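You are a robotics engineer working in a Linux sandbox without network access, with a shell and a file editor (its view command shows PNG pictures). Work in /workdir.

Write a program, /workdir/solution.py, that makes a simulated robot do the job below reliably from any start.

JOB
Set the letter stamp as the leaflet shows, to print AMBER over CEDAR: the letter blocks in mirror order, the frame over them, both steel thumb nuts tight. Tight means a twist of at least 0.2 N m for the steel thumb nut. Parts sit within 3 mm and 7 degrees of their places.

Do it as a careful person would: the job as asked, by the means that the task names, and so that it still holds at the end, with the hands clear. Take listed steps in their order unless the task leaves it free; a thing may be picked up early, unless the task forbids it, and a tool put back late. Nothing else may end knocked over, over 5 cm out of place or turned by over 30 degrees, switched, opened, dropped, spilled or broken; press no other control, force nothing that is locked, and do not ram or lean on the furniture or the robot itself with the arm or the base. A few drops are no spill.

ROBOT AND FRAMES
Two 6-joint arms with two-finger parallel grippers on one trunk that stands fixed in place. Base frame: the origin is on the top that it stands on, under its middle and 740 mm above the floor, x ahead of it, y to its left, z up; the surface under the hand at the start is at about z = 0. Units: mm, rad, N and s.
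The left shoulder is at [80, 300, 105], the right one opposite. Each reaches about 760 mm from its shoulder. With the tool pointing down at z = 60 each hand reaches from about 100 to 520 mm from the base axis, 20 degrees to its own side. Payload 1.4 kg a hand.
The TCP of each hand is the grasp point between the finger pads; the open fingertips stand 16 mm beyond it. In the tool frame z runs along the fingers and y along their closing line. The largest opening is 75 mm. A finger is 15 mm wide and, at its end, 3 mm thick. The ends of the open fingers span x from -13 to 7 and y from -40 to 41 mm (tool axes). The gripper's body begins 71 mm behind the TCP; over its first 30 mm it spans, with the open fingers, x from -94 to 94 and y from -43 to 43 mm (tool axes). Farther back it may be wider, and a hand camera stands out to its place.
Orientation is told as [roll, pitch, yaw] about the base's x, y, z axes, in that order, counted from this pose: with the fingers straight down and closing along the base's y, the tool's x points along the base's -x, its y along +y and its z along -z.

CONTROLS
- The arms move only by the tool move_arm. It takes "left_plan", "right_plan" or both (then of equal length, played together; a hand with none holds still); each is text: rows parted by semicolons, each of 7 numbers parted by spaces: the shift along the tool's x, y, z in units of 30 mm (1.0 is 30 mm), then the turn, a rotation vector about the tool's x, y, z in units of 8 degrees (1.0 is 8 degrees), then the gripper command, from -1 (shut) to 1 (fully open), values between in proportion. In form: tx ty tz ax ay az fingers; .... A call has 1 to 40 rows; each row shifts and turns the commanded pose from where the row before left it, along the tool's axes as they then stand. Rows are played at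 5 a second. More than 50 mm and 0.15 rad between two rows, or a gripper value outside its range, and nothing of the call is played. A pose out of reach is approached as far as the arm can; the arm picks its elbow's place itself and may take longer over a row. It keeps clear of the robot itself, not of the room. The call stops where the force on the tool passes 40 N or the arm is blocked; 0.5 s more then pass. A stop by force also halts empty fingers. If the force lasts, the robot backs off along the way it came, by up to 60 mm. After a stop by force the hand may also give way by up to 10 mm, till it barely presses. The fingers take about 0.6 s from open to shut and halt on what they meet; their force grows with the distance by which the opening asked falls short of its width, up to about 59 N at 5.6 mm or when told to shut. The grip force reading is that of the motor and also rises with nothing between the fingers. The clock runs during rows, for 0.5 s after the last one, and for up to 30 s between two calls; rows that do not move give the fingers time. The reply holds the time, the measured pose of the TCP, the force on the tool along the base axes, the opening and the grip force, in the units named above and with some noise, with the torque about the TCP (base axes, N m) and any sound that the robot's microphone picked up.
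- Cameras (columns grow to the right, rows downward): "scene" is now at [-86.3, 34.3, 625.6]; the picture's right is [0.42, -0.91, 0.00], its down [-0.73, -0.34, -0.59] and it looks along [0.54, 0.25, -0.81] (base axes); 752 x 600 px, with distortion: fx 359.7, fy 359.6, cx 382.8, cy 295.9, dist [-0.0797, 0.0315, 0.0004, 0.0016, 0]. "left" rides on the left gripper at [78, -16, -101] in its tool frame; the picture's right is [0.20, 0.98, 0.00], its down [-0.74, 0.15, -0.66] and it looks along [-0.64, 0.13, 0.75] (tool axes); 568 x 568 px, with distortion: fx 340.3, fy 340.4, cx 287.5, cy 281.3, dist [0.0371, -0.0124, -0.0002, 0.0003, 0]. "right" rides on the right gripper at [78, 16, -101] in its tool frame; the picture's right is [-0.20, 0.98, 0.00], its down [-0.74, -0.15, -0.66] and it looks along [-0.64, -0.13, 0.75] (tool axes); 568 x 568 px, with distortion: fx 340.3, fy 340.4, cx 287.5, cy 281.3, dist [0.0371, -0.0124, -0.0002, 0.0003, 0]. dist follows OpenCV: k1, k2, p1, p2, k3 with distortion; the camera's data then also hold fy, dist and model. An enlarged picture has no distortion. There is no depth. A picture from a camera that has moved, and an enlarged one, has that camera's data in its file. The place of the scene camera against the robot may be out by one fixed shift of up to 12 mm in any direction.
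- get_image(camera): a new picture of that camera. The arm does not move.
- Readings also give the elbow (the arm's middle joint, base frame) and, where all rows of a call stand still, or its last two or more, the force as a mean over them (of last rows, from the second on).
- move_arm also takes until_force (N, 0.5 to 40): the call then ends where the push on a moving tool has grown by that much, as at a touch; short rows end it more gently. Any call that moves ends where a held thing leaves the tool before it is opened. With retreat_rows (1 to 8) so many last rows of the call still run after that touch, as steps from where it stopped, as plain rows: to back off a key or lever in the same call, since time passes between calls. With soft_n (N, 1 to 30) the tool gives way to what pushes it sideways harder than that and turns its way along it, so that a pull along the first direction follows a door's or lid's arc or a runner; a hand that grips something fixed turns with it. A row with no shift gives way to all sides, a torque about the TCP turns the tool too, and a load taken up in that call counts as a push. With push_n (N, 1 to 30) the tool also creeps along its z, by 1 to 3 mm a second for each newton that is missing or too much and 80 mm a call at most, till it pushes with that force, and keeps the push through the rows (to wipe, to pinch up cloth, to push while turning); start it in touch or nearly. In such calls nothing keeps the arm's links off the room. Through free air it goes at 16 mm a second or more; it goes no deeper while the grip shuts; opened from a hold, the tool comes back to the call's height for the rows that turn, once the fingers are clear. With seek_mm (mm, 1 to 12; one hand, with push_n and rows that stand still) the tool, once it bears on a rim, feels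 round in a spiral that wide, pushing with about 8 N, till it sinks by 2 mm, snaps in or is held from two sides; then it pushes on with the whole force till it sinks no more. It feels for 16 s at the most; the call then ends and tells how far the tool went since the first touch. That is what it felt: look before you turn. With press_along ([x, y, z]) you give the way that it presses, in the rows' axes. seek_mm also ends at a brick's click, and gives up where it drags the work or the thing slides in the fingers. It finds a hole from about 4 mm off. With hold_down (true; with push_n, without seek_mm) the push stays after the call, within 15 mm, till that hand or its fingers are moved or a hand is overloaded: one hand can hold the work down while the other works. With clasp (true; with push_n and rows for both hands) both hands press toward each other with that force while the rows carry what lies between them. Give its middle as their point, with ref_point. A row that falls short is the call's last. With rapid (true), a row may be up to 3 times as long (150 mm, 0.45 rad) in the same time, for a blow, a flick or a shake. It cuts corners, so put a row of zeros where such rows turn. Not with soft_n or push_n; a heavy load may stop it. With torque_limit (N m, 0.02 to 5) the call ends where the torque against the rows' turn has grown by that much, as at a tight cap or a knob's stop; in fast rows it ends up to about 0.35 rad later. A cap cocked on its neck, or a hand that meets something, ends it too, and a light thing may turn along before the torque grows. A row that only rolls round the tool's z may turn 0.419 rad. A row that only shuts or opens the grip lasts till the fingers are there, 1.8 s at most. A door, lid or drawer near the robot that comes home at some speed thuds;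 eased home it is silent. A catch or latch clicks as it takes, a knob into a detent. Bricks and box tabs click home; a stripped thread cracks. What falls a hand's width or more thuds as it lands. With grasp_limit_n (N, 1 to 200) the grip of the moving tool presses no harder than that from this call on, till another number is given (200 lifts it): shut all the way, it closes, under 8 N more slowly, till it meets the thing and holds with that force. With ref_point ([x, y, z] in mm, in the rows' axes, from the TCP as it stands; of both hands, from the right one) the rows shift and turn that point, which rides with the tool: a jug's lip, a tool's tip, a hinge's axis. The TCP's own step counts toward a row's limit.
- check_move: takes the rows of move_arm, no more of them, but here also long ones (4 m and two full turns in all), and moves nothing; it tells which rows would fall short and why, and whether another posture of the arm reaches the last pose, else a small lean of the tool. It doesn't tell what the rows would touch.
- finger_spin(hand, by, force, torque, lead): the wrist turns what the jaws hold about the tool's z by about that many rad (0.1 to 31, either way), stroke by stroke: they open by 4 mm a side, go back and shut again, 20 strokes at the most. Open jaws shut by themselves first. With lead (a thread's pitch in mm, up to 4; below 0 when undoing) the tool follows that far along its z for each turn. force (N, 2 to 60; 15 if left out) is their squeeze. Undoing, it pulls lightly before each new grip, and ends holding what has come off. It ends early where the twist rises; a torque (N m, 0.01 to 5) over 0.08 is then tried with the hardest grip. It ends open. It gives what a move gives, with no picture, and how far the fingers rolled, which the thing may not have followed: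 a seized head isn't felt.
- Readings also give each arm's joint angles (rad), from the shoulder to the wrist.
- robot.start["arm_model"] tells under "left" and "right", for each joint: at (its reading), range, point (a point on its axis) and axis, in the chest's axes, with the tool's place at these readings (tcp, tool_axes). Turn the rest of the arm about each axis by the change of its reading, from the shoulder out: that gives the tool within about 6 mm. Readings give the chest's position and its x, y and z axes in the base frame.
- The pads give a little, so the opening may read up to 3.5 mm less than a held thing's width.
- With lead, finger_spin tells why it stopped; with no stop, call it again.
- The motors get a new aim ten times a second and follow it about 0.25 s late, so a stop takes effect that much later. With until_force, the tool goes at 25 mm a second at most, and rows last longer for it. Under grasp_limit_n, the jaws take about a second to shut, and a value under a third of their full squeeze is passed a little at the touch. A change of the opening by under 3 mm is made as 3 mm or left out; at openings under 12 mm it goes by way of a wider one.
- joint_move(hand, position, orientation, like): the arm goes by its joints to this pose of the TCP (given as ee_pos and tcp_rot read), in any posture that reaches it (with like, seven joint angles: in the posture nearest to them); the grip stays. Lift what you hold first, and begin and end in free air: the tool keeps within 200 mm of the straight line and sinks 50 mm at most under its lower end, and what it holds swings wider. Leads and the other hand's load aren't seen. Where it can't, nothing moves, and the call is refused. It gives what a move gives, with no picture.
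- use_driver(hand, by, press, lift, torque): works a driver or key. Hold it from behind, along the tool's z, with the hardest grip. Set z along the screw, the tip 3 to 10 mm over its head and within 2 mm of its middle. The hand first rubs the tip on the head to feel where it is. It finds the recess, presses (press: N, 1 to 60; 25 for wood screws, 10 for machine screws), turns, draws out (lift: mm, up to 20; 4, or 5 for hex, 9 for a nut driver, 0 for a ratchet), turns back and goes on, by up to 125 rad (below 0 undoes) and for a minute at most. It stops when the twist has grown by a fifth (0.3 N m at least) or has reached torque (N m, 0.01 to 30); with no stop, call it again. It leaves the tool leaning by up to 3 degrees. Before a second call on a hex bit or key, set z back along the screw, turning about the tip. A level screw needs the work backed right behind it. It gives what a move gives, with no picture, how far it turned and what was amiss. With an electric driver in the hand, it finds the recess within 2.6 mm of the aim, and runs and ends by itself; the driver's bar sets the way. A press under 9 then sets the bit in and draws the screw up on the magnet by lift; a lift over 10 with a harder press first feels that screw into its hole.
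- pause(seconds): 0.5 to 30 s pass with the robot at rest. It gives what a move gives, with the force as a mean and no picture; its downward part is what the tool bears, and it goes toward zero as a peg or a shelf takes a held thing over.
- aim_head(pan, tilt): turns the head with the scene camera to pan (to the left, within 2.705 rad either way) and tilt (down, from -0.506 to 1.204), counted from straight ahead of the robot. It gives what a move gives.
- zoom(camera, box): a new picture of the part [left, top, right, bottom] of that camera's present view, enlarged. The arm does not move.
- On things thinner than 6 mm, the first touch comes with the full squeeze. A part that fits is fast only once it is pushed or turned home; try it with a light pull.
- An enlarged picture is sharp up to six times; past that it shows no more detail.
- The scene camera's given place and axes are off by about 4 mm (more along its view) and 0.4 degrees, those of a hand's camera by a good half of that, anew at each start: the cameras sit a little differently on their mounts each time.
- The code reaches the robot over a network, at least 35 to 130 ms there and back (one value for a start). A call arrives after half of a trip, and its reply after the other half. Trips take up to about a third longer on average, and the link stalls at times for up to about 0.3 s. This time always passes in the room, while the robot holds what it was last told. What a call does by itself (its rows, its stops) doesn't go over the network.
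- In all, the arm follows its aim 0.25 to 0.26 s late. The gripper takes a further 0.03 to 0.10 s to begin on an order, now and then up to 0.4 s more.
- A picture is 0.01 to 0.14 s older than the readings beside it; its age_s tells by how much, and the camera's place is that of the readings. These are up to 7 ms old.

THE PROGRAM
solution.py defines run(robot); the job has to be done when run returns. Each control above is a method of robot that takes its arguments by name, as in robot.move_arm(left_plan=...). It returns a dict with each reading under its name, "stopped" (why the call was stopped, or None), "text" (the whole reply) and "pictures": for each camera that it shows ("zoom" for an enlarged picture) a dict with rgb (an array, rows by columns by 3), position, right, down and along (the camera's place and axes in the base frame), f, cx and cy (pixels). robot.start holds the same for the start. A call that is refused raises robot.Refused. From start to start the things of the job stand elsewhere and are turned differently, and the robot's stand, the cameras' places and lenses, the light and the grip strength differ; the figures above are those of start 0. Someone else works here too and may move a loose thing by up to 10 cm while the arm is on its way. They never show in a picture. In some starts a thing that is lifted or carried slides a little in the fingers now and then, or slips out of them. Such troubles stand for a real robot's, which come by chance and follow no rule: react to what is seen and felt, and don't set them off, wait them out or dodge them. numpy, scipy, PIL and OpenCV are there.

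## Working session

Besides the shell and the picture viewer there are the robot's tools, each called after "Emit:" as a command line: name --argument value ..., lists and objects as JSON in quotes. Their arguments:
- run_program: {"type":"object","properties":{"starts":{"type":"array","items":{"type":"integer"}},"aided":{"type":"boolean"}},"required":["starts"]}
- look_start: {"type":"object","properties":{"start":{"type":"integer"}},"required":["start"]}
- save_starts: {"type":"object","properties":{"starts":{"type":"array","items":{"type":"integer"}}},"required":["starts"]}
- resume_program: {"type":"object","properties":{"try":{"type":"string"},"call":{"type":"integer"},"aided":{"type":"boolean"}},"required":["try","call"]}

Start 0 reads:
clock: 0.0
left_ee_pos: [398.7, 297.2, 132.8]
left_tcp_rot: [-0.006, -0.005, 0.003]
left_wrist_force: [-1.6, 0.2, -0.2]
left_torque: [-0.01, 0.03, 0.01]
left_width: 75.0
left_gripper_force: 0.1
left_joint angles: [0.003, 0.435, 0.0, 1.264, 1.44, 1.566, 0.009]
left_elbow: [191.0, 299.1, 344.9]
right_ee_pos: [398.7, -297.3, 130.9]
right_tcp_rot: [0.005, -0.003, -0.005]
right_wrist_force: [-1.2, -0.3, -0.6]
right_torque: [-0.04, -0.02, -0.01]
right_width: 75.0
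right_gripper_force: 0.2
right_joint angles: [0.005, 0.435, 0.0, 1.269, 1.435, 1.566, 0.009]
right_elbow: [190.8, -299.1, 345.1]
chest position: [0.2, 0.1, 105.0]
chest axes: [[1.0, 0.0, 0.0], [0.0, 1.0, 0.0], [0.0, 0.0, 1.0]]
head pan, tilt: [0.436, 0.937]
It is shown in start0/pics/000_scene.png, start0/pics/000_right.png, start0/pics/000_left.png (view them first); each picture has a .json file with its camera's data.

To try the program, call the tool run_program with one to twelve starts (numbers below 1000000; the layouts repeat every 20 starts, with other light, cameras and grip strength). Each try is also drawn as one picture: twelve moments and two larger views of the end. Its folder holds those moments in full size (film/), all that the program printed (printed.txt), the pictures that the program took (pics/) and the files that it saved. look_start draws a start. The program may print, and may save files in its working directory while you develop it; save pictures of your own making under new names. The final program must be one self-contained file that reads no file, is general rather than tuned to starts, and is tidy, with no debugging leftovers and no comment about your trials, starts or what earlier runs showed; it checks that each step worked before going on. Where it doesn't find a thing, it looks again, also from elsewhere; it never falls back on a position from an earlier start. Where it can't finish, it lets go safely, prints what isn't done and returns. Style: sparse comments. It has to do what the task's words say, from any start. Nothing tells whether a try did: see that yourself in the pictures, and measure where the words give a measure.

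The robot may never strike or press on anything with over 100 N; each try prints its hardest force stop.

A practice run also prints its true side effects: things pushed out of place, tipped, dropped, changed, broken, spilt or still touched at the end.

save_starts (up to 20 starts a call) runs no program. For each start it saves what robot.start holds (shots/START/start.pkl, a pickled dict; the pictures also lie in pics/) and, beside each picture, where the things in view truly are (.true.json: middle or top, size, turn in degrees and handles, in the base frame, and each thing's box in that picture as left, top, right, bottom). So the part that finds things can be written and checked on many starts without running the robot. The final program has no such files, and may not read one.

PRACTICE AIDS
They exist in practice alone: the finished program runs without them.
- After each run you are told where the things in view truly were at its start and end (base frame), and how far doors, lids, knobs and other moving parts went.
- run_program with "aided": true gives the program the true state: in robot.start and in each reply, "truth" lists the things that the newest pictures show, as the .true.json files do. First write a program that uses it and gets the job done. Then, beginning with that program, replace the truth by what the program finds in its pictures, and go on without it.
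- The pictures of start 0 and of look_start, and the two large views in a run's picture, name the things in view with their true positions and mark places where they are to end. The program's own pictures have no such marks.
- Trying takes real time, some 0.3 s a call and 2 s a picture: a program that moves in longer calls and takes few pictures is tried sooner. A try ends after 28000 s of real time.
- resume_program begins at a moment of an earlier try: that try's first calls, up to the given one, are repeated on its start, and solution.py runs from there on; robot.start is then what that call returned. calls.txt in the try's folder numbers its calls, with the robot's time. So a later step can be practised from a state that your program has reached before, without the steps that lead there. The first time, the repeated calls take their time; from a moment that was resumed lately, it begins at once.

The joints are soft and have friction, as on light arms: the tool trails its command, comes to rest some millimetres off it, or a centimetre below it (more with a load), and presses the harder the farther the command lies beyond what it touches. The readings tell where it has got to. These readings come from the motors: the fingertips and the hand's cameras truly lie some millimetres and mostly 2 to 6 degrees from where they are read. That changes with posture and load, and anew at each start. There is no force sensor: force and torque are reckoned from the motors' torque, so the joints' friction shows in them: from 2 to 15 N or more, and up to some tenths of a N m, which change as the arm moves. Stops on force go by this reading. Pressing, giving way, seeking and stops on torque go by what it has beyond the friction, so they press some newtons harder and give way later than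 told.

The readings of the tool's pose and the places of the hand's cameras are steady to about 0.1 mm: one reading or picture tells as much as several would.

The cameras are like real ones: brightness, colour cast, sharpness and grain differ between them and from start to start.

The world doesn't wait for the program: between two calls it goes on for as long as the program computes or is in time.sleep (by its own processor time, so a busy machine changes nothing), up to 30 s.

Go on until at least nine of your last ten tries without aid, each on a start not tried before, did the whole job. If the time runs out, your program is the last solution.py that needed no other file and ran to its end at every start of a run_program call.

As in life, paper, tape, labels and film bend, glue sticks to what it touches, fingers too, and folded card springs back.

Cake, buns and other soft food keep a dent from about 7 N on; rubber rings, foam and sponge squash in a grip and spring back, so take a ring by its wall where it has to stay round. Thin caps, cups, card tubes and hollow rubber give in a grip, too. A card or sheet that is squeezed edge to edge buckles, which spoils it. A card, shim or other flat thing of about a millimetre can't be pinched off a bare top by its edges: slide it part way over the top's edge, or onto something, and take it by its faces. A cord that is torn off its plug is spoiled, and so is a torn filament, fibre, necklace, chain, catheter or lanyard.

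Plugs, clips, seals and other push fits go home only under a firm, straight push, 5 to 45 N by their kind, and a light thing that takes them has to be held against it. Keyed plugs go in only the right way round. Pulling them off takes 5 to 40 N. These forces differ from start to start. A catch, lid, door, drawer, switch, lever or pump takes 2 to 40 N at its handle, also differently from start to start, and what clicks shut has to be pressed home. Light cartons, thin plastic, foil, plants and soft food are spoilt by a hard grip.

```bash
cd /workdir; ls -laR . | head -50; cat start0/pics/*.json; nproc; free -g; python3 -c "import numpy, scipy, cv2, PIL; print(numpy.__version__, scipy.__version__, cv2.__version__, PIL.__version__)"
```

```text
.:
total 16
drwxr-xr-x  4 agent agent 4096 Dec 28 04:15 .
drwxr-xr-x 22 root  root  4096 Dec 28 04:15 ..
drwxr-xr-x  2 agent agent 4096 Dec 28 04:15 pics
drwxr-xr-x  3 agent agent 4096 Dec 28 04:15 start0

./pics:
total 8
drwxr-xr-x 2 agent agent 4096 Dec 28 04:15 .
drwxr-xr-x 4 agent agent 4096 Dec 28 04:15 ..

./start0:
total 12
drwxr-xr-x 3 agent agent 4096 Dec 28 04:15 .
drwxr-xr-x 4 agent agent 4096 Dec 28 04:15 ..
drwxr-xr-x 2 agent agent 4096 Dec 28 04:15 pics

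./start0/pics:
total 1340
drwxr-xr-x 2 agent agent   4096 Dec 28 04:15 .
drwxr-xr-x 3 agent agent   4096 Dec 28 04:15 ..
-rw-r--r-- 1 agent agent    273 Jan  1  1970 000_left.json
-rw-r--r-- 1 agent agent 389593 Jan  1  1970 000_left.png
-rw-r--r-- 1 agent agent    275 Jan  1  1970 000_right.json
-rw-r--r-- 1 agent agent 379761 Jan  1  1970 000_right.png
-rw-r--r-- 1 agent agent    272 Jan  1  1970 000_scene.json
-rw-r--r-- 1 agent agent 573591 Jan  1  1970 000_scene.png
{"position": [320.1, 281.6, 233.1], "right": [-0.2061, 0.9785, -0.0068], "down": [0.735, 0.1593, 0.6591], "along": [0.646, 0.1307, -0.7521], "f": 340.3, "cx": 287.5, "cy": 281.3, "fy": 340.4, "dist": [0.0371, -0.0124, -0.0002, 0.0003, 0], "model": "radial", "age_s": 0.054}{"position": [320.2, -281.7, 230.9], "right": [0.2079, 0.9781, 0.005], "down": [0.7357, -0.1597, 0.6582], "along": [0.6446, -0.1332, -0.7528], "f": 340.3, "cx": 287.5, "cy": 281.3, "fy": 340.4, "dist": [0.0371, -0.0124, -0.0002, 0.0003, 0], "model": "radial", "age_s": 0.049}{"position": [-86.3, 34.3, 625.6], "right": [0.4223, -0.9064, 0.0], "down": [-0.7307, -0.3405, -0.5917], "along": [0.5364, 0.2499, -0.8061], "f": 359.7, "cx": 382.8, "cy": 295.9, "fy": 359.6, "dist": [-0.0797, 0.0315, 0.0004, 0.0016, 0], "model": "radial", "age_s": 0.049}2
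               total        used        free      shared  buff/cache   available
Mem:               3           0           3           0           0           3
Swap:              0           0           0
2.3.5 1.16.1 4.12.0 12.3.0
```

View /workdir/start0/pics/000_scene.png

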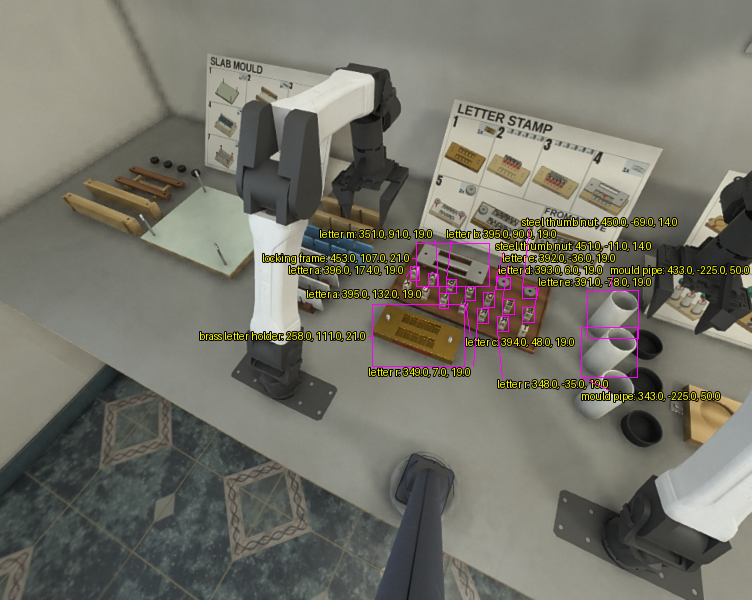

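View /workdir/start0/pics/000_right.png

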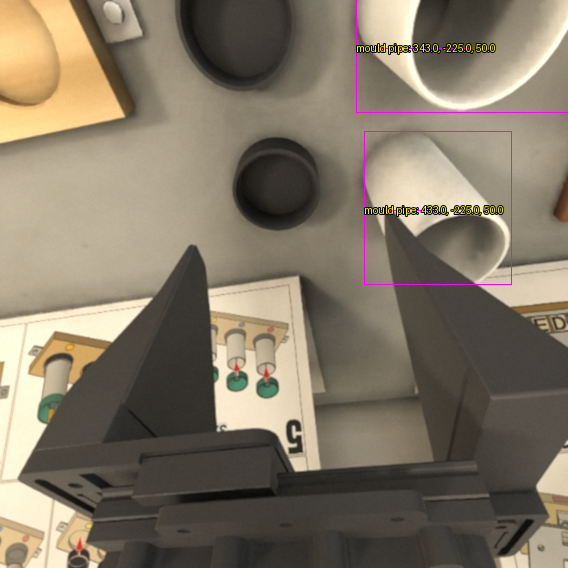

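View /workdir/start0/pics/000_left.png

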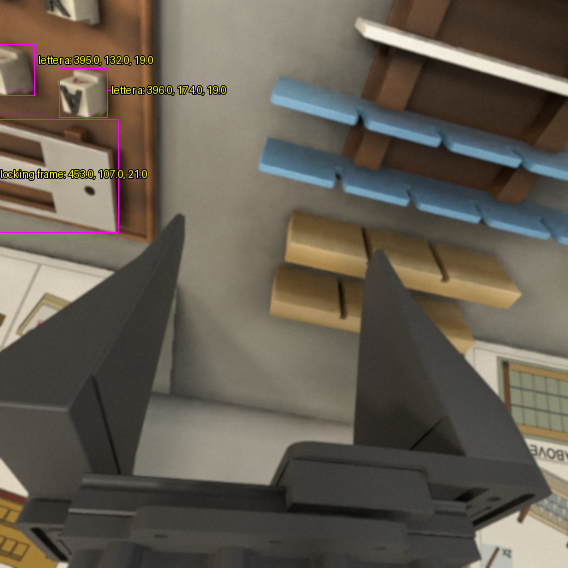

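Emit:
save_starts --starts '[0,1,2,3,4,5,6,7,8,9,10,11,12,13,14,15,16,17,18,19]'

```text
shots/0: start.pkl, pics/000_scene.true.json, pics/000_right.true.json, pics/000_left.true.json
shots/1: start.pkl, pics/000_scene.true.json, pics/000_right.true.json, pics/000_left.true.json
shots/2: start.pkl, pics/000_scene.true.json, pics/000_right.true.json, pics/000_left.true.json
shots/3: start.pkl, pics/000_scene.true.json, pics/000_right.true.json, pics/000_left.true.json
shots/4: start.pkl, pics/000_scene.true.json, pics/000_right.true.json, pics/000_left.true.json
shots/5: start.pkl, pics/000_scene.true.json, pics/000_right.true.json, pics/000_left.true.json
shots/6: start.pkl, pics/000_scene.true.json, pics/000_right.true.json, pics/000_left.true.json
shots/7: start.pkl, pics/000_scene.true.json, pics/000_right.true.json, pics/000_left.true.json
shots/8: start.pkl, pics/000_scene.true.json, pics/000_right.true.json, pics/000_left.true.json
shots/9: start.pkl, pics/000_scene.true.json, pics/000_right.true.json, pics/000_left.true.json
shots/10: start.pkl, pics/000_scene.true.json, pics/000_right.true.json, pics/000_left.true.json
shots/11: start.pkl, pics/000_scene.true.json, pics/000_right.true.json, pics/000_left.true.json
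shots/12: start.pkl, pics/000_scene.true.json, pics/000_right.true.json, pics/000_left.true.json
shots/13: start.pkl, pics/000_scene.true.json, pics/000_right.true.json, pics/000_left.true.json
shots/14: start.pkl, pics/000_scene.true.json, pics/000_right.true.json, pics/000_left.true.json
shots/15: start.pkl, pics/000_scene.true.json, pics/000_right.true.json, pics/000_left.true.json
shots/16: start.pkl, pics/000_scene.true.json, pics/000_right.true.json, pics/000_left.true.json
shots/17: start.pkl, pics/000_scene.true.json, pics/000_right.true.json, pics/000_left.true.json
shots/18: start.pkl, pics/000_scene.true.json, pics/000_right.true.json, pics/000_left.true.json
shots/19: start.pkl, pics/000_scene.true.json, pics/000_right.true.json, pics/000_left.true.json
```

Emit:
look_start --start 1

```text
clock: 0.0
left_ee_pos: [399.2, 297.5, 129.5]
left_tcp_rot: [-0.004, -0.005, 0.005]
left_wrist_force: [-0.8, -0.8, -0.6]
left_torque: [-0.02, -0.01, 0.02]
left_width: 75.0
left_gripper_force: 0.1
left_joint angles: [0.003, 0.433, 0.0, 1.276, 1.426, 1.567, 0.01]
left_elbow: [191.0, 298.8, 345.0]
right_ee_pos: [399.6, -297.0, 130.7]
right_tcp_rot: [0.005, -0.008, -0.003]
right_wrist_force: [-0.3, -0.2, 0.4]
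right_torque: [0.03, 0.02, 0.01]
right_width: 75.0
right_gripper_force: 0.0
right_joint angles: [0.005, 0.433, 0.0, 1.272, 1.428, 1.566, 0.009]
right_elbow: [191.2, -298.8, 345.0]
chest position: [0.0, -0.0, 105.2]
chest axes: [[1.0, 0.0, 0.0], [0.0, 1.0, 0.0], [0.0, 0.0, 1.0]]
head pan, tilt: [-0.365, 1.14]
pictures: runs/002_start1/pics/000_scene.png, runs/002_start1/pics/000_right.png, runs/002_start1/pics/000_left.png
```

```bash
cd /workdir; ls -R shots/0 runs; cat shots/0/pics/000_scene.true.json; echo; python3 -c "
import pickle
d=pickle.load(open('shots/0/start.pkl','rb'))
for k,v in d.items():
    if k=='pictures':
        for c,p in v.items(): print(c,{a:(b if a!='rgb' else b.shape) for a,b in p.items()})
    else: print(k,repr(v))
"
```

```text
runs:
002_start1

runs/002_start1:
pics

runs/002_start1/pics:
000_left.json
000_left.png
000_right.json
000_right.png
000_scene.json
000_scene.png

shots/0:
pics
start.pkl

shots/0/pics:
000_left.json
000_left.png
000_left.true.json
000_right.json
000_right.png
000_right.true.json
000_scene.json
000_scene.png
000_scene.true.json
{"time_s": 0.0, "things": [{"name": "brass letter holder", "centre": [258.0, 111.0, 21.0], "size": [164.0, 72.0, 41.0], "yaw": -88.0, "tilt": 0, "foot_top_z": [0.0, 41.0], "box": [372, 304, 464, 366]}, {"name": "letter a", "centre": [396.0, 174.0, 19.0], "size": [13.0, 20.0, 26.0], "yaw": -91.0, "tilt": 0, "foot_top_z": [6.0, 33.0], "box": [410, 266, 419, 280]}, {"name": "letter a", "centre": [395.0, 132.0, 19.0], "size": [13.0, 20.0, 26.0], "yaw": -91.0, "tilt": 0, "foot_top_z": [6.0, 33.0], "box": [428, 273, 437, 286]}, {"name": "letter b", "centre": [395.0, 90.0, 19.0], "size": [13.0, 20.0, 26.0], "yaw": -91.0, "tilt": 0, "foot_top_z": [6.0, 33.0], "box": [446, 279, 456, 293]}, {"name": "letter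 c", "centre": [394.0, 48.0, 19.0], "size": [13.0, 20.0, 26.0], "yaw": -91.0, "tilt": 0, "foot_top_z": [6.0, 33.0], "box": [465, 286, 475, 300]}, {"name": "letter d", "centre": [393.0, 6.0, 19.0], "size": [13.0, 20.0, 26.0], "yaw": -91.0, "tilt": 0, "foot_top_z": [6.0, 33.0], "box": [483, 292, 494, 307]}, {"name": "letter e", "centre": [392.0, -36.0, 19.0], "size": [13.0, 20.0, 26.0], "yaw": -91.0, "tilt": 0, "foot_top_z": [6.0, 33.0], "box": [502, 299, 514, 314]}, {"name": "letter e", "centre": [391.0, -78.0, 19.0], "size": [13.0, 20.0, 26.0], "yaw": -91.0, "tilt": 0, "foot_top_z": [6.0, 33.0], "box": [522, 307, 534, 322]}, {"name": "letter m", "centre": [351.0, 91.0, 19.0], "size": [13.0, 20.0, 26.0], "yaw": -91.0, "tilt": 0, "foot_top_z": [6.0, 33.0], "box": [439, 293, 448, 308]}, {"name": "letter r", "centre": [349.0, 7.0, 19.0], "size": [13.0, 20.0, 26.0], "yaw": -91.0, "tilt": 0, "foot_top_z": [6.0, 33.0], "box": [477, 308, 488, 323]}, {"name": "letter r", "centre": [348.0, -35.0, 19.0], "size": [13.0, 20.0, 26.0], "yaw": -91.0, "tilt": 0, "foot_top_z": [6.0, 33.0], "box": [497, 316, 508, 331]}, {"name": "locking frame", "centre": [453.0, 107.0, 21.0], "size": [156.0, 59.0, 6.0], "yaw": -91.0, "tilt": 0, "foot_top_z": [18.0, 24.0], "box": [416, 243, 489, 286]}, {"name": "steel thumb nut", "centre": [451.0, -11.0, 14.0], "size": [26.0, 26.0, 16.0], "yaw": 89.0, "tilt": 0, "foot_top_z": [6.0, 22.0], "box": [496, 277, 510, 289]}, {"name": "steel thumb nut", "centre": [450.0, -69.0, 14.0], "size": [26.0, 26.0, 16.0], "yaw": 89.0, "tilt": 0, "foot_top_z": [6.0, 22.0], "box": [522, 287, 536, 298]}, {"name": "mould pipe", "centre": [433.0, -225.0, 50.0], "size": [50.0, 50.0, 100.0], "yaw": -90.0, "tilt": 0, "foot_top_z": [0.0, 100.0], "box": [587, 290, 638, 338]}, {"name":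 "mould pipe", "centre": [343.0, -225.0, 50.0], "size": [50.0, 50.0, 100.0], "yaw": -90.0, "tilt": 0, "foot_top_z": [0.0, 100.0], "box": [581, 327, 637, 377]}]}
stopped None
text 'clock: 0.0\nleft_ee_pos: [398.7, 297.2, 132.8]\nleft_tcp_rot: [-0.006, -0.005, 0.003]\nleft_wrist_force: [-1.6, 0.2, -0.2]\nleft_torque: [-0.01, 0.03, 0.01]\nleft_width: 75.0\nleft_gripper_force: 0.1\nleft_joint angles: [0.003, 0.435, 0.0, 1.264, 1.44, 1.566, 0.009]\nleft_elbow: [191.0, 299.1, 344.9]\nright_ee_pos: [398.7, -297.3, 130.9]\nright_tcp_rot: [0.005, -0.003, -0.005]\nright_wrist_force: [-1.2, -0.3, -0.6]\nright_torque: [-0.04, -0.02, -0.01]\nright_width: 75.0\nright_gripper_force: 0.2\nright_joint angles: [0.005, 0.435, 0.0, 1.269, 1.435, 1.566, 0.009]\nright_elbow: [190.8, -299.1, 345.1]\nchest position: [0.2, 0.1, 105.0]\nchest axes: [[1.0, 0.0, 0.0], [0.0, 1.0, 0.0], [0.0, 0.0, 1.0]]\nhead pan, tilt: [0.436, 0.937]'
clock 0.0
left_ee_pos [398.7, 297.2, 132.8]
left_tcp_rot [-0.006, -0.005, 0.003]
left_wrist_force [-1.6, 0.2, -0.2]
left_torque [-0.01, 0.03, 0.01]
left_width 75.0
left_gripper_force 0.1
left_joint angles [0.003, 0.435, 0.0, 1.264, 1.44, 1.566, 0.009]
left_elbow [191.0, 299.1, 344.9]
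right_ee_pos [398.7, -297.3, 130.9]
right_tcp_rot [0.005, -0.003, -0.005]
right_wrist_force [-1.2, -0.3, -0.6]
right_torque [-0.04, -0.02, -0.01]
right_width 75.0
right_gripper_force 0.2
right_joint angles [0.005, 0.435, 0.0, 1.269, 1.435, 1.566, 0.009]
right_elbow [190.8, -299.1, 345.1]
chest position [0.2, 0.1, 105.0]
chest axes [[1.0, 0.0, 0.0], [0.0, 1.0, 0.0], [0.0, 0.0, 1.0]]
head pan, tilt [0.436, 0.937]
scene {'position': array([-86.3,  34.3, 625.6]), 'right': array([ 0.4223, -0.9064,  0.    ]), 'down': array([-0.7307, -0.3405, -0.5917]), 'along': array([ 0.5364,  0.2499, -0.8061]), 'f': 359.7, 'cx': 382.8, 'cy': 295.9, 'fy': 359.6, 'dist': array([-0.0797,  0.0315,  0.0004,  0.0016,  0.    ]), 'model': 'radial', 'age_s': 0.049, 'rgb': (600, 752, 3)}
right {'position': array([ 320.2, -281.7,  230.9]), 'right': array([0.2079, 0.9781, 0.005 ]), 'down': array([ 0.7357, -0.1597,  0.6582]), 'along': array([ 0.6446, -0.1332, -0.7528]), 'f': 340.3, 'cx': 287.5, 'cy': 281.3, 'fy': 340.4, 'dist': array([ 0.0371, -0.0124, -0.0002,  0.0003,  0.    ]), 'model': 'radial', 'age_s': 0.049, 'rgb': (568, 568, 3)}
left {'position': array([320.1, 281.6, 233.1]), 'right': array([-0.2061,  0.9785, -0.0068]), 'down': array([0.735 , 0.1593, 0.6591]), 'along': array([ 0.646 ,  0.1307, -0.7521]), 'f': 340.3, 'cx': 287.5, 'cy': 281.3, 'fy': 340.4, 'dist': array([ 0.0371, -0.0124, -0.0002,  0.0003,  0.    ]), 'model': 'radial', 'age_s': 0.054, 'rgb': (568, 568, 3)}
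arm_model {'left': {'at': [0.00419, 0.43424, 0.0, 1.26275, 1.44007, 1.56591, 0.00803], 'range': [[-2.58309, 3.01942], [-1.53589, 2.05949], [0.0, 0.0], [0.03491, 3.05433], [-1.53589, 1.53589], [0.03491, 3.10669], [-2.05949, 2.05949]], 'point': [[60.0, 300.0, -40.9], [80.0, 299.9, 0.0], [80.0, 299.9, 0.0], [191.1, 299.4, 239.5], [441.7, 298.4, 268.2], [481.5, 298.2, 194.4], [442.2, 298.2, 158.9]], 'axis': [[0.0, 0.0, -1.0], [0.0042, 1.0, 0.0], [0.0, 0.0, 0.0], [0.0042, 1.0, 0.0], [0.0042, 1.0, 0.0], [1.0, -0.0042, 0.0045], [-0.0045, 0.0049, 1.0]], 'slides': [False, False, False, False, False, False, False], 'tcp': [398.8, 297.4, 27.7], 'tool_axes': [[-1.0, -0.0038, -0.0045], [-0.0037, 1.0, -0.0049], [0.0045, -0.0049, -1.0]]}, 'right': {'at': [0.00436, 0.43441, 0.0, 1.26955, 1.43466, 1.56539, 0.00925], 'range': [[-2.58309, 3.01942], [-1.53589, 2.05949], [0.0, 0.0], [0.03491, 3.05433], [-1.53589, 1.53589], [0.03491, 3.10669], [-2.05949, 2.05949]], 'point': [[60.0, -300.0, -40.9], [80.0, -299.9, 0.0], [80.0, -299.9, 0.0], [191.1, -299.4, 239.5], [441.9, -298.3, 266.5], [481.6, -298.1, 192.6], [442.2, -298.1, 157.2]], 'axis': [[0.0, 0.0, 1.0], [-0.0044, 1.0, 0.0], [0.0, 0.0, 0.0], [-0.0044, 1.0, 0.0], [-0.0044, 1.0, 0.0], [-1.0, -0.0044, -0.003], [0.003, 0.0054, -1.0]], 'slides': [False, False, False, False, False, False, False], 'tcp': [398.6, -297.2, 26.0], 'tool_axes': [[-1.0, 0.0048, -0.003], [0.0048, 1.0, 0.0054], [0.003, 0.0054, -1.0]]}}
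```

View /workdir/runs/002_start1/pics/000_scene.png

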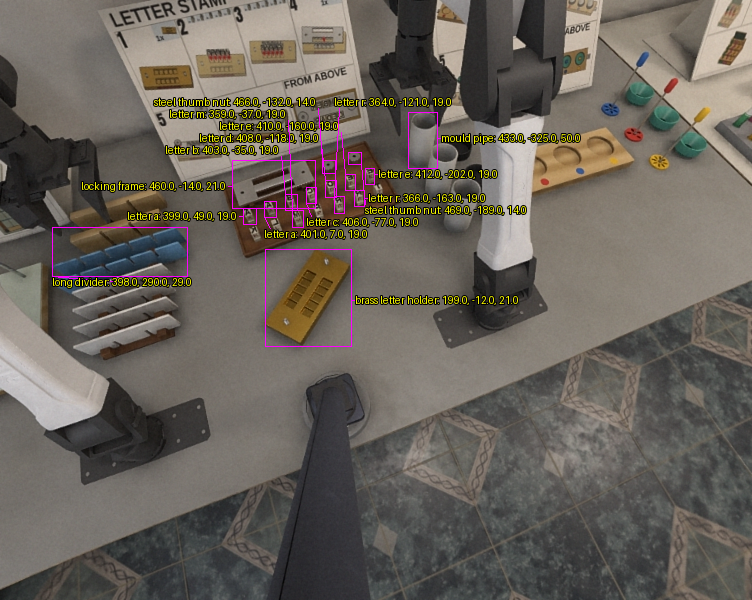

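```bash
cd /workdir; cat > summ.py <<'E'
import json,pickle,numpy as np
from PIL import Image
for s in range(20):
    T={}
    things=json.load(open(f'shots/{s}/pics/000_scene.true.json'))['things']
    d=pickle.load(open(f'shots/{s}/start.pkl','rb'))
    print('---',s,d['head pan, tilt'],d['left_ee_pos'],d['right_ee_pos'],d['pictures']['scene']['position'])
    print('  ',' | '.join(f"{t['name'].replace('letter ','').replace('steel thumb ','')} {t['centre'][0]:.0f},{t['centre'][1]:.0f},{t['centre'][2]:.0f} y{t['yaw']:.0f}" for t in things))
ims=[Image.open(f'shots/{s}/pics/000_scene.png').convert('RGB') for s in range(20)]
for k in range(2):
    W=Image.new('RGB',(752*2,600*2))
    W=Image.new('RGB',(500*4,400*3))
    for i in range(10):
        W.paste(ims[k*10+i].resize((500,400)),(500*(i%4),400*(i//4)))
    W.save(f'/tmp/all{k}.png')
E
python3 summ.py
```

```text
--- 0 [0.436, 0.937] [398.7, 297.2, 132.8] [398.7, -297.3, 130.9] [-86.3  34.3 625.6]
   brass holder 258,111,21 y-88 | a 396,174,19 y-91 | a 395,132,19 y-91 | b 395,90,19 y-91 | c 394,48,19 y-91 | d 393,6,19 y-91 | e 392,-36,19 y-91 | e 391,-78,19 y-91 | m 351,91,19 y-91 | r 349,7,19 y-91 | r 348,-35,19 y-91 | locking frame 453,107,21 y-91 | nut 451,-11,14 y89 | nut 450,-69,14 y89 | mould pipe 433,-225,50 y-90 | mould pipe 343,-225,50 y-90
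--- 1 [-0.365, 1.14] [399.2, 297.5, 129.5] [399.6, -297.0, 130.7] [-98.5 -23.5 610.7]
   brass holder 199,-12,21 y132 | a 399,49,19 y-87 | a 401,7,19 y-87 | b 403,-35,19 y-87 | c 406,-77,19 y-87 | d 408,-118,19 y-87 | e 410,-160,19 y-87 | e 412,-202,19 y-87 | m 359,-37,19 y-87 | r 364,-121,19 y-87 | r 366,-163,19 y-87 | locking frame 460,-14,21 y-87 | nut 466,-132,14 y93 | nut 469,-189,14 y93 | mould pipe 433,-325,50 y-90 | long divider 398,290,29 y-90
--- 2 [-0.089, 0.953] [397.2, 297.3, 132.0] [398.2, -297.3, 131.0] [-80.1  -7.1 624.3]
   brass holder 262,91,21 y94 | a 406,76,19 y-90 | a 406,34,19 y-90 | b 406,-8,19 y-90 | c 406,-50,19 y-90 | d 406,-92,19 y-90 | e 406,-134,19 y-90 | e 406,-176,19 y-90 | m 362,-8,19 y-90 | r 362,-92,19 y-90 | r 362,-134,19 y-90 | locking frame 464,10,21 y-90 | nut 464,-108,14 y90 | nut 464,-166,14 y90 | mould pipe 433,-325,50 y-90 | mould pipe 343,-325,50 y-90
--- 3 [0.377, 1.068] [399.8, 297.4, 110.1] [398.3, -297.6, 131.0] [-93.3  26.4 615.6]
   brass holder 164,40,21 y113 | a 332,184,19 y-74 | a 343,144,19 y-74 | b 355,104,19 y-74 | c 367,63,19 y-74 | d 378,23,19 y-74 | e 390,-17,19 y-74 | e 402,-58,19 y-74 | m 313,91,19 y-74 | r 336,11,19 y-74 | r 348,-30,19 y-74 | locking frame 406,137,21 y-74 | nut 439,24,14 y106 | nut 455,-32,14 y106 | mould pipe 433,-225,50 y-90 | mould pipe 343,-225,50 y-90
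--- 4 [-0.045, 1.072] [398.4, 297.5, 132.0] [397.7, -297.8, 131.1] [-88.7  -3.3 615.4]
   brass holder 156,-15,21 y126 | a 358,88,19 y-82 | a 364,46,19 y-82 | b 370,4,19 y-82 | c 375,-37,19 y-82 | d 381,-79,19 y-82 | e 387,-120,19 y-82 | e 392,-162,19 y-82 | m 326,-1,19 y-82 | r 337,-85,19 y-82 | r 343,-126,19 y-82 | locking frame 425,30,21 y-82 | nut 441,-87,14 y98 | nut 448,-144,14 y98 | mould pipe 433,-325,50 y-90 | mould pipe 343,-325,50 y-90
--- 5 [0.262, 1.124] [397.9, 297.4, 131.7] [399.0, -297.4, 130.9] [-95.1  17.3 611.7]
   brass holder 156,-19,21 y158 | a 347,151,19 y-84 | a 352,109,19 y-84 | b 357,67,19 y-84 | c 361,26,19 y-84 | d 366,-16,19 y-84 | e 370,-58,19 y-84 | e 375,-100,19 y-84 | m 313,63,19 y-84 | r 322,-21,19 y-84 | r 327,-63,19 y-84 | locking frame 412,92,21 y-84 | nut 425,-26,14 y96 | nut 431,-83,14 y96 | mould pipe 433,-225,50 y-90 | mould pipe 343,-225,50 y-90
--- 6 [0.489, 0.986] [398.3, 297.3, 131.7] [398.0, -297.4, 131.0] [-91.3  36.5 621.7]
   brass holder 167,106,21 y-126 | a 348,341,19 y-91 | a 347,299,19 y-91 | b 346,257,19 y-91 | c 345,215,19 y-91 | d 344,173,19 y-91 | e 343,131,19 y-91 | e 342,89,19 y-91 | m 302,258,19 y-91 | r 300,174,19 y-91 | r 299,132,19 y-91 | locking frame 404,274,21 y-91 | nut 401,156,14 y89 | nut 400,98,14 y89 | l 303,300,19 y-91 | k 304,342,19 y-91
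--- 7 [0.143, 0.976] [399.8, 297.0, 110.5] [399.4, -297.2, 131.1] [-82.2  11.3 622.5]
   brass holder 200,49,21 y5 | a 386,133,19 y-86 | a 389,91,19 y-86 | b 392,49,19 y-86 | c 395,7,19 y-86 | d 398,-34,19 y-86 | e 400,-76,19 y-86 | e 403,-118,19 y-86 | m 348,46,19 y-86 | r 354,-38,19 y-86 | r 357,-79,19 y-86 | locking frame 448,71,21 y-86 | nut 456,-46,14 y94 | nut 461,-104,14 y94 | mould pipe 433,-225,50 y-90 | mould pipe 343,-225,50 y-90
--- 8 [0.349, 0.909] [399.6, 297.5, 117.5] [399.3, -297.1, 131.3] [-81.8  28.4 627.9]
   brass holder 207,205,21 y92 | a 363,269,19 y-93 | a 360,227,19 y-93 | b 358,186,19 y-93 | c 356,144,19 y-93 | d 353,102,19 y-93 | e 351,60,19 y-93 | e 348,18,19 y-93 | m 314,188,19 y-93 | r 309,104,19 y-93 | r 307,62,19 y-93 | locking frame 417,200,21 y-93 | nut 410,82,14 y87 | nut 407,24,14 y87 | k 319,272,19 y-93 | l 317,230,19 y-93
--- 9 [0.138, 1.023] [398.1, 296.8, 134.5] [397.2, -297.5, 131.9] [-85.6  10.3 618.8]
   brass holder 198,38,21 y95 | a 350,277,19 y-89 | a 351,235,19 y-89 | b 351,193,19 y-89 | c 352,151,19 y-89 | d 352,109,19 y-89 | e 353,67,19 y-89 | e 354,26,19 y-89 | m 307,193,19 y-89 | r 308,109,19 y-89 | r 309,67,19 y-89 | locking frame 409,212,21 y-89 | nut 411,94,14 y91 | nut 411,36,14 y91 | end cup 373,-260,11 y-90 | mould pipe 383,-175,50 y-90
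--- 10 [-0.157, 0.939] [400.0, 297.3, 119.4] [397.0, -297.8, 131.3] [-79.9 -12.7 625.4]
   brass holder 174,-24,21 y-35 | a 400,112,19 y-94 | a 397,70,19 y-94 | b 394,28,19 y-94 | c 391,-14,19 y-94 | d 388,-56,19 y-94 | e 385,-98,19 y-94 | e 383,-140,19 y-94 | m 350,31,19 y-94 | r 344,-53,19 y-94 | r 342,-95,19 y-94 | locking frame 453,42,21 y-94 | nut 445,-76,14 y86 | nut 441,-134,14 y86 | mould pipe 433,-225,50 y-90 | mould pipe 343,-225,50 y-90
--- 11 [-0.023, 0.979] [399.9, 297.3, 116.8] [399.2, -297.2, 131.1] [-81.7  -1.7 622.2]
   brass holder 246,77,21 y-78 | a 393,52,19 y-88 | a 395,10,19 y-88 | b 396,-32,19 y-88 | c 397,-74,19 y-88 | d 399,-116,19 y-88 | e 400,-158,19 y-88 | e 402,-200,19 y-88 | m 352,-34,19 y-88 | r 355,-118,19 y-88 | r 356,-160,19 y-88 | locking frame 454,-13,21 y-88 | nut 457,-131,14 y92 | nut 459,-188,14 y92 | long divider 398,290,29 y-90 | mould pipe 433,-325,50 y-90
--- 12 [0.054, 0.846] [400.0, 297.2, 114.0] [398.7, -297.8, 131.0] [-73.    4.7 633.3]
   brass holder 230,-42,21 y-58 | a 412,191,19 y-91 | a 411,149,19 y-91 | b 411,107,19 y-91 | c 410,65,19 y-91 | d 409,23,19 y-91 | e 408,-19,19 y-91 | e 408,-61,19 y-91 | m 367,108,19 y-91 | r 365,24,19 y-91 | r 364,-18,19 y-91 | locking frame 469,124,21 y-91 | nut 467,6,14 y89 | nut 466,-52,14 y89 | mould pipe 433,-225,50 y-90 | mould pipe 343,-225,50 y-90
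--- 13 [-0.003, 1.033] [396.4, 297.9, 122.7] [399.5, -297.6, 130.9] [-8.570e+01 -3.000e-01  6.181e+02]
   brass holder 259,16,21 y88 | a 392,103,19 y-89 | a 393,61,19 y-89 | b 393,19,19 y-89 | c 394,-23,19 y-89 | d 395,-65,19 y-89 | e 396,-107,19 y-89 | e 397,-149,19 y-89 | m 350,18,19 y-89 | r 351,-66,19 y-89 | r 352,-108,19 y-89 | locking frame 451,38,21 y-89 | nut 454,-80,14 y91 | nut 455,-138,14 y91 | mould pipe 433,-325,50 y-90 | long divider 398,290,29 y-90
--- 14 [-0.016, 1.023] [396.7, 297.1, 132.6] [399.1, -297.6, 131.0] [-84.9  -1.2 618.8]
   brass holder 203,-4,21 y-36 | a 387,183,19 y-89 | a 389,141,19 y-89 | b 390,99,19 y-89 | c 391,57,19 y-89 | d 392,15,19 y-89 | e 393,-27,19 y-89 | e 394,-69,19 y-89 | m 346,98,19 y-89 | r 348,14,19 y-89 | r 349,-28,19 y-89 | locking frame 447,118,21 y-89 | nut 450,0,14 y91 | nut 452,-58,14 y91 | mould pipe 433,-225,50 y-90 | mould pipe 343,-225,50 y-90
--- 15 [0.318, 0.97] [398.7, 297.6, 131.1] [397.6, -297.3, 130.8] [-85.   24.7 622.9]
   brass holder 148,-1,21 y107 | a 380,176,19 y-89 | a 381,134,19 y-89 | b 381,92,19 y-89 | c 382,50,19 y-89 | d 382,8,19 y-89 | e 383,-34,19 y-89 | e 384,-76,19 y-89 | m 337,91,19 y-89 | r 338,7,19 y-89 | r 339,-35,19 y-89 | locking frame 439,111,21 y-89 | nut 441,-7,14 y91 | nut 441,-65,14 y91 | mould pipe 433,-225,50 y-90 | mould pipe 343,-225,50 y-90
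--- 16 [0.138, 0.974] [399.2, 297.5, 131.7] [398.8, -297.7, 130.7] [-82.1  10.8 622.7]
   brass holder 255,16,21 y-94 | a 413,141,19 y-91 | a 413,99,19 y-91 | b 412,57,19 y-91 | c 411,15,19 y-91 | d 411,-27,19 y-91 | e 410,-69,19 y-91 | e 409,-111,19 y-91 | m 368,58,19 y-91 | r 367,-26,19 y-91 | r 366,-68,19 y-91 | locking frame 470,74,21 y-91 | nut 468,-44,14 y89 | nut 467,-102,14 y89 | mould pipe 433,-225,50 y-90 | mould pipe 343,-225,50 y-90
--- 17 [-0.161, 1.07] [397.2, 297.2, 136.6] [397.3, -298.2, 129.5] [-89.4 -11.5 615.4]
   brass holder 146,-117,21 y151 | a 370,-6,19 y-85 | a 373,-48,19 y-85 | b 376,-90,19 y-85 | c 380,-131,19 y-85 | d 383,-173,19 y-85 | e 386,-215,19 y-85 | e 390,-257,19 y-85 | m 333,-93,19 y-85 | r 339,-177,19 y-85 | r 343,-219,19 y-85 | locking frame 433,-67,21 y-85 | nut 442,-185,14 y95 | nut 447,-242,14 y95 | t 346,-261,19 y-85 | long divider 398,190,29 y-90
--- 18 [0.166, 0.986] [398.1, 297.7, 135.3] [397.1, -297.8, 131.4] [-83.2  12.8 621.7]
   brass holder 241,24,21 y72 | a 403,71,19 y-89 | a 403,29,19 y-89 | b 403,-13,19 y-89 | c 404,-55,19 y-89 | d 404,-97,19 y-89 | e 405,-139,19 y-89 | e 405,-181,19 y-89 | m 359,-13,19 y-89 | r 360,-97,19 y-89 | r 361,-139,19 y-89 | locking frame 461,6,21 y-89 | nut 462,-112,14 y91 | nut 463,-170,14 y91 | mould pipe 433,-325,50 y-90 | mould pipe 343,-325,50 y-90
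--- 19 [0.204, 1.051] [399.0, 297.4, 120.6] [399.4, -297.5, 130.8] [-88.5  14.8 616.9]
   brass holder 92,133,21 y31 | a 327,158,19 y-92 | a 325,116,19 y-92 | b 324,74,19 y-92 | c 322,32,19 y-92 | d 320,-10,19 y-92 | e 319,-52,19 y-92 | e 317,-94,19 y-92 | m 280,76,19 y-92 | r 276,-8,19 y-92 | r 275,-50,19 y-92 | locking frame 382,90,21 y-92 | nut 378,-28,14 y88 | nut 376,-86,14 y88 | end cup 373,-260,11 y-90 | mould pipe 383,-175,50 y-90
```

View /tmp/all0.png

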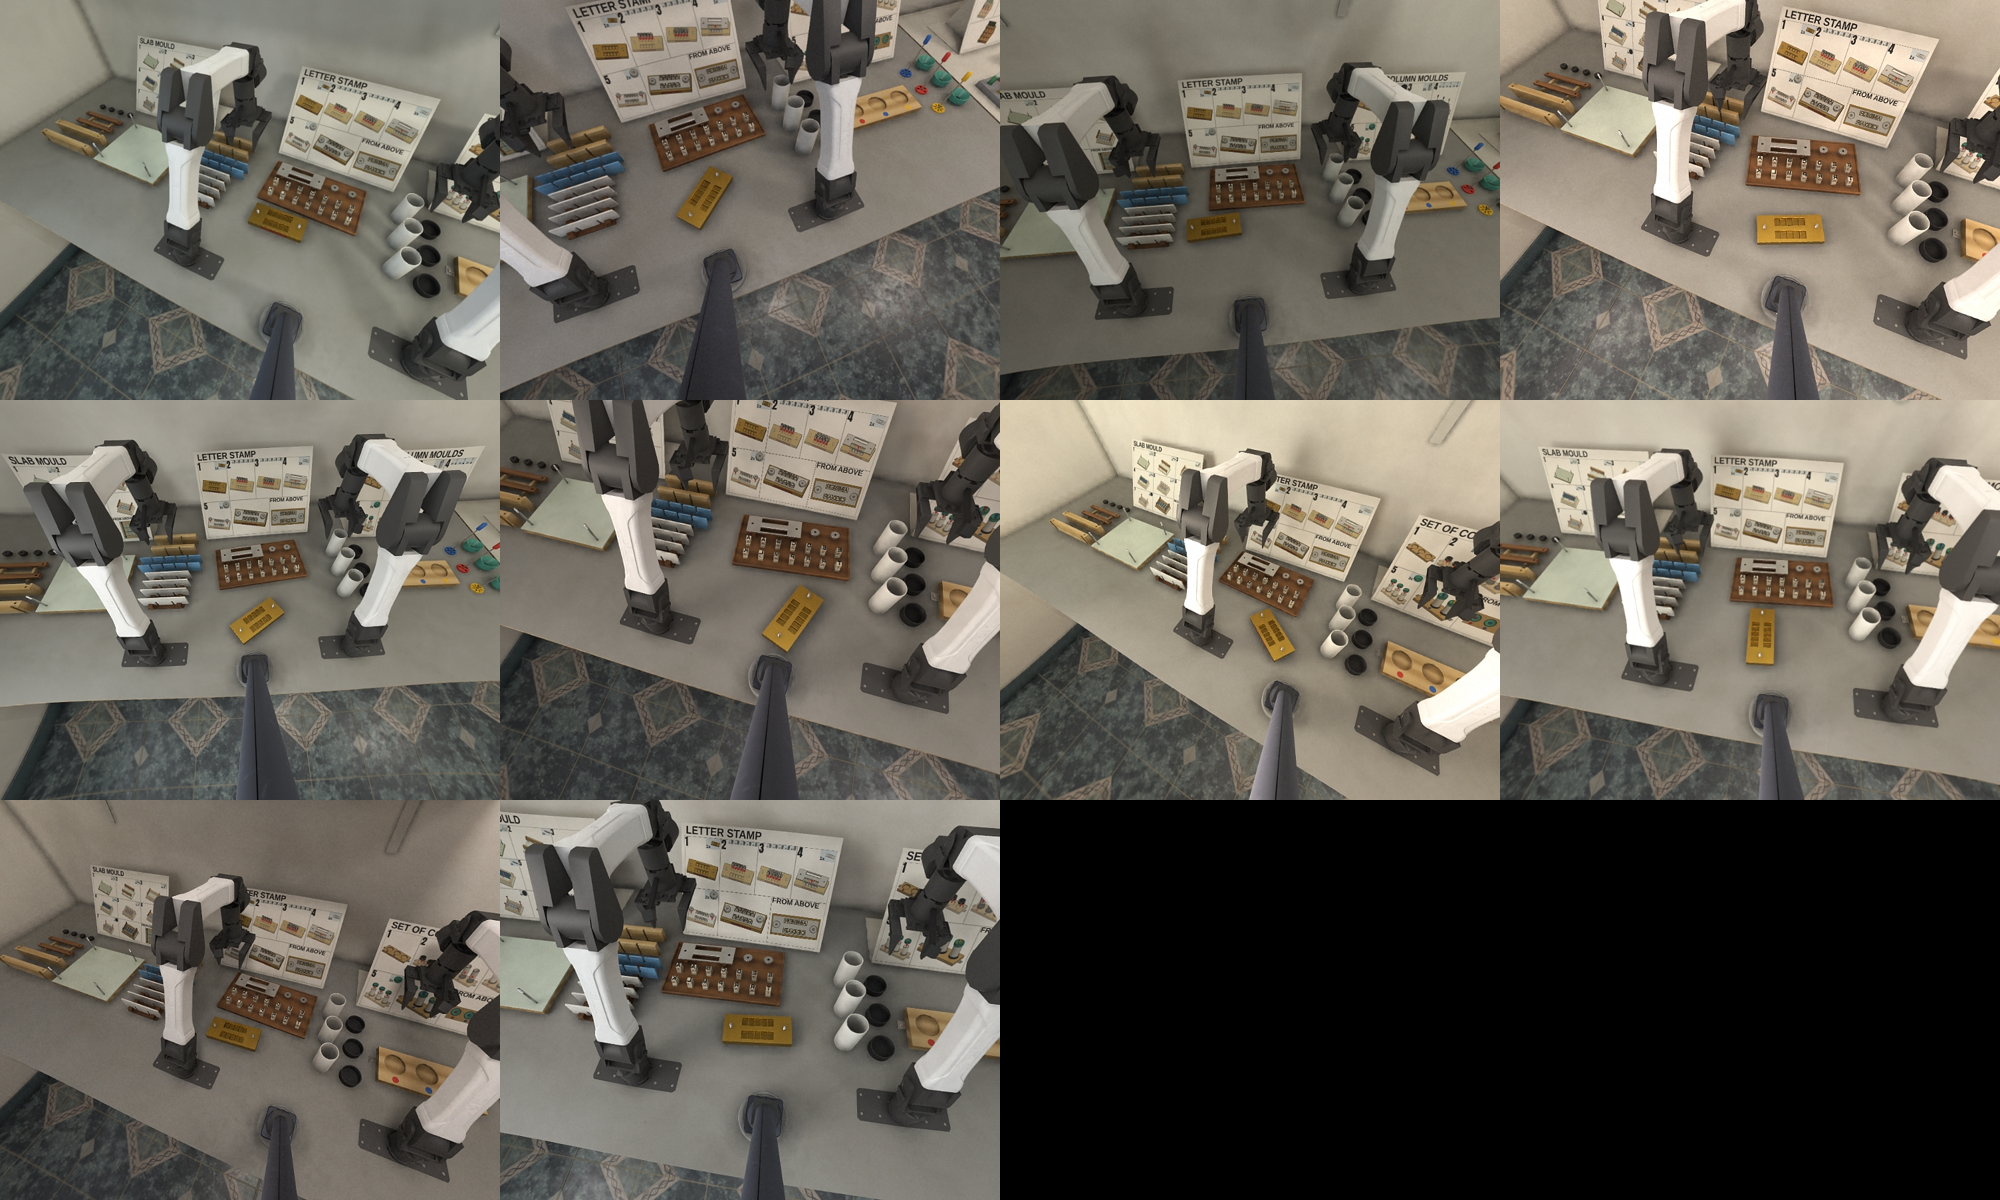

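```bash
cd /workdir; cat > solution.py <<'E'
import numpy as np, cv2
def proj(p, P):
    d=np.array(P,float)-p['position']
    x,y=d@p['right']/(d@p['along']),d@p['down']/(d@p['along'])
    k=p.get('dist',np.zeros(5)); r2=x*x+y*y
    s=1+k[0]*r2+k[1]*r2*r2
    return p['cx']+p['f']*x*s, p['cy']+p['f']*y*s
def run(robot):
    r=robot.aim_head(pan=0.0,tilt=0.75)
    print(r['text']); print(r['pictures'].keys())
    r=robot.get_image(camera='scene')
    p=r['pictures']['scene']
    for P,h in (((560,0,130),110),((560,70,170),55),((560,-70,170),55),((540,70,70),55),((540,-70,70),55),((400,-20,20),90),((259,16,20),55),((400,50,20),50),((400,-90,20),50)):
        u,v=proj(p,P)
        r=robot.zoom(camera='scene',box=[int(u-h),int(v-h*.8),int(u+h),int(v+h*.8)])
        z=r['pictures']['zoom']
        print({a:(b if a!='rgb' else b.shape) for a,b in z.items()}, r['text'][:100])
    print([a for a in dir(robot) if not a.startswith('_')])
E
```

```text
(no output)
```

Emit:
run_program --starts '[13]' --aided true

```text
start 13: the program ran to its end; ended at 2 s after 11 calls; force stops 0; side effects: none; picture: runs/003_start13/film.png
truly, at the start (base frame, mm): brass letter holder middle [259.0, 16.0, 21.0], turned 88.0 degrees; letter a middle [392.0, 103.0, 19.0], turned -89.0 degrees; letter a middle [393.0, 61.0, 19.0], turned -89.0 degrees; letter b middle [393.0, 19.0, 19.0], turned -89.0 degrees; letter c middle [394.0, -23.0, 19.0], turned -89.0 degrees; letter d middle [395.0, -65.0, 19.0], turned -89.0 degrees; letter e middle [396.0, -107.0, 19.0], turned -89.0 degrees; letter e middle [397.0, -149.0, 19.0], turned -89.0 degrees; letter m middle [350.0, 18.0, 19.0], turned -89.0 degrees; letter r middle [351.0, -66.0, 19.0], turned -89.0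 degrees; letter r middle [352.0, -108.0, 19.0], turned -89.0 degrees; locking frame middle [451.0, 38.0, 21.0], turned -89.0 degrees; steel thumb nut middle [454.0, -80.0, 14.0], turned 91.0 degrees; steel thumb nut middle [455.0, -138.0, 14.0], turned 91.0 degrees; mould pipe middle [433.0, -325.0, 50.0], turned -90.0 degrees; long divider middle [398.0, 290.0, 29.0], turned -90.0 degrees
truly, at the end (base frame, mm): brass letter holder middle [259.0, 16.0, 21.0], turned 88.0 degrees; letter a middle [392.0, 103.0, 19.0], turned -89.0 degrees; letter a middle [393.0, 61.0, 19.0], turned -89.0 degrees; letter b middle [393.0, 19.0, 19.0], turned -89.0 degrees; letter c middle [394.0, -23.0, 19.0], turned -89.0 degrees; letter d middle [395.0, -65.0, 19.0], turned -89.0 degrees; letter e middle [396.0, -107.0, 19.0], turned -89.0 degrees; letter e middle [397.0, -149.0, 19.0], turned -89.0 degrees; letter m middle [350.0, 18.0, 19.0], turned -89.0 degrees; letter r middle [351.0, -66.0, 19.0], turned -89.0 degrees; letter r middle [352.0, -108.0, 19.0], turned -89.0 degrees; locking frame middle [451.0, 38.0, 21.0], turned -89.0 degrees; steel thumb nut middle [454.0, -80.0, 14.0], turned 91.0 degrees; steel thumb nut middle [455.0, -138.0, 14.0], turned 91.0 degrees; mould pipe middle [433.0, -325.0, 50.0], turned -90.0 degrees; long divider middle [398.0, 290.0, 29.0], turned -90.0 degrees
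array([ 7.303e-01,  7.000e-04, -6.831e-01]), 'f': 2582.8, 'cx': 613.7, 'cy': 584.9, 'age_s': 0.039, 'rgb': (599, 752, 3)} 6.75 times; it has an f, cx and cy of its own
{'position': array([-6.750e+01,  1.000e-01,  6.417e+02]), 'right': array([ 0.001, -1.   ,  0.   ]), 'down': array([-6.831e-01, -7.000e-04, -7.303e-01]), 'along': array([ 7.303e-01,  7.000e-04, -6.831e-01]), 'f': 2587.8, 'cx': 143.0, 'cy': 584.9, 'age_s': 0.039, 'rgb': (599, 752, 3)} 6.76 times; it has an f, cx and cy of its own
{'position': array([-6.750e+01,  1.000e-01,  6.417e+02]), 'right': array([ 0.001, -1.   ,  0.   ]), 'down': array([-6.831e-01, -7.000e-04, -7.303e-01]), 'along': array([ 7.303e-01,  7.000e-04, -6.831e-01]), 'f': 2590.3, 'cx': 592.7, 'cy': 292.1, 'age_s': 0.015, 'rgb': (599, 752, 3)} 6.76 times; it has an f, cx and cy of its own
{'position': array([-6.750e+01,  1.000e-01,  6.417e+02]), 'right': array([ 0.001, -1.   ,  0.   ]), 'down': array([-6.831e-01, -7.000e-04, -7.303e-01]), 'along': array([ 7.303e-01,  7.000e-04, -6.831e-01]), 'f': 2595.4, 'cx': 156.6, 'cy': 292.1, 'age_s': 0.015, 'rgb': (599, 752, 3)} 6.78 times; it has an f, cx and cy of its own
{'position': array([-6.750e+01,  1.000e-01,  6.417e+02]), 'right': array([ 0.001, -1.   ,  0.   ]), 'down': array([-6.831e-01, -7.000e-04, -7.303e-01]), 'along': array([ 7.303e-01,  7.000e-04, -6.831e-01]), 'f': 1571.1, 'cx': 333.9, 'cy': 20.1, 'age_s': 0.015, 'rgb': (599, 752, 3)} 4.10 times; it has an f, cx and cy of its own
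{'position': array([-6.750e+01,  1.000e-01,  6.417e+02]), 'right': array([ 0.001, -1.   ,  0.   ]), 'down': array([-6.831e-01, -7.000e-04, -7.303e-01]), 'along': array([ 7.303e-01,  7.000e-04, -6.831e-01]), 'f': 2523.8, 'cx': 443.1, 'cy': -583.2, 'age_s': 0.014, 'rgb': (599, 752, 3)} 6.59 times; it has an f, cx and cy of its own
{'position': array([-6.750e+01,  1.000e-01,  6.417e+02]), 'right': array([ 0.001, -1.   ,  0.   ]), 'down': array([-6.831e-01, -7.000e-04, -7.303e-01]), 'along': array([ 7.303e-01,  7.000e-04, -6.831e-01]), 'f': 2830.5, 'cx': 561.7, 'cy': -200.6, 'age_s': 0.014, 'rgb': (599, 752, 3)} 7.39 times; it has an f, cx and cy of its own
{'position': array([-6.750e+01,  1.000e-01,  6.417e+02]), 'right': array([ 0.001, -1.   ,  0.   ]), 'down': array([-6.831e-01, -7.000e-04, -7.303e-01]), 'along': array([ 7.303e-01,  7.000e-04, -6.831e-01]), 'f': 2830.5, 'cx': 46.3, 'cy': -200.6, 'age_s': 0.014, 'rgb': (599, 752, 3)} 7.39 times; it has an f, cx and cy of its own
['Refused', 'start']
```

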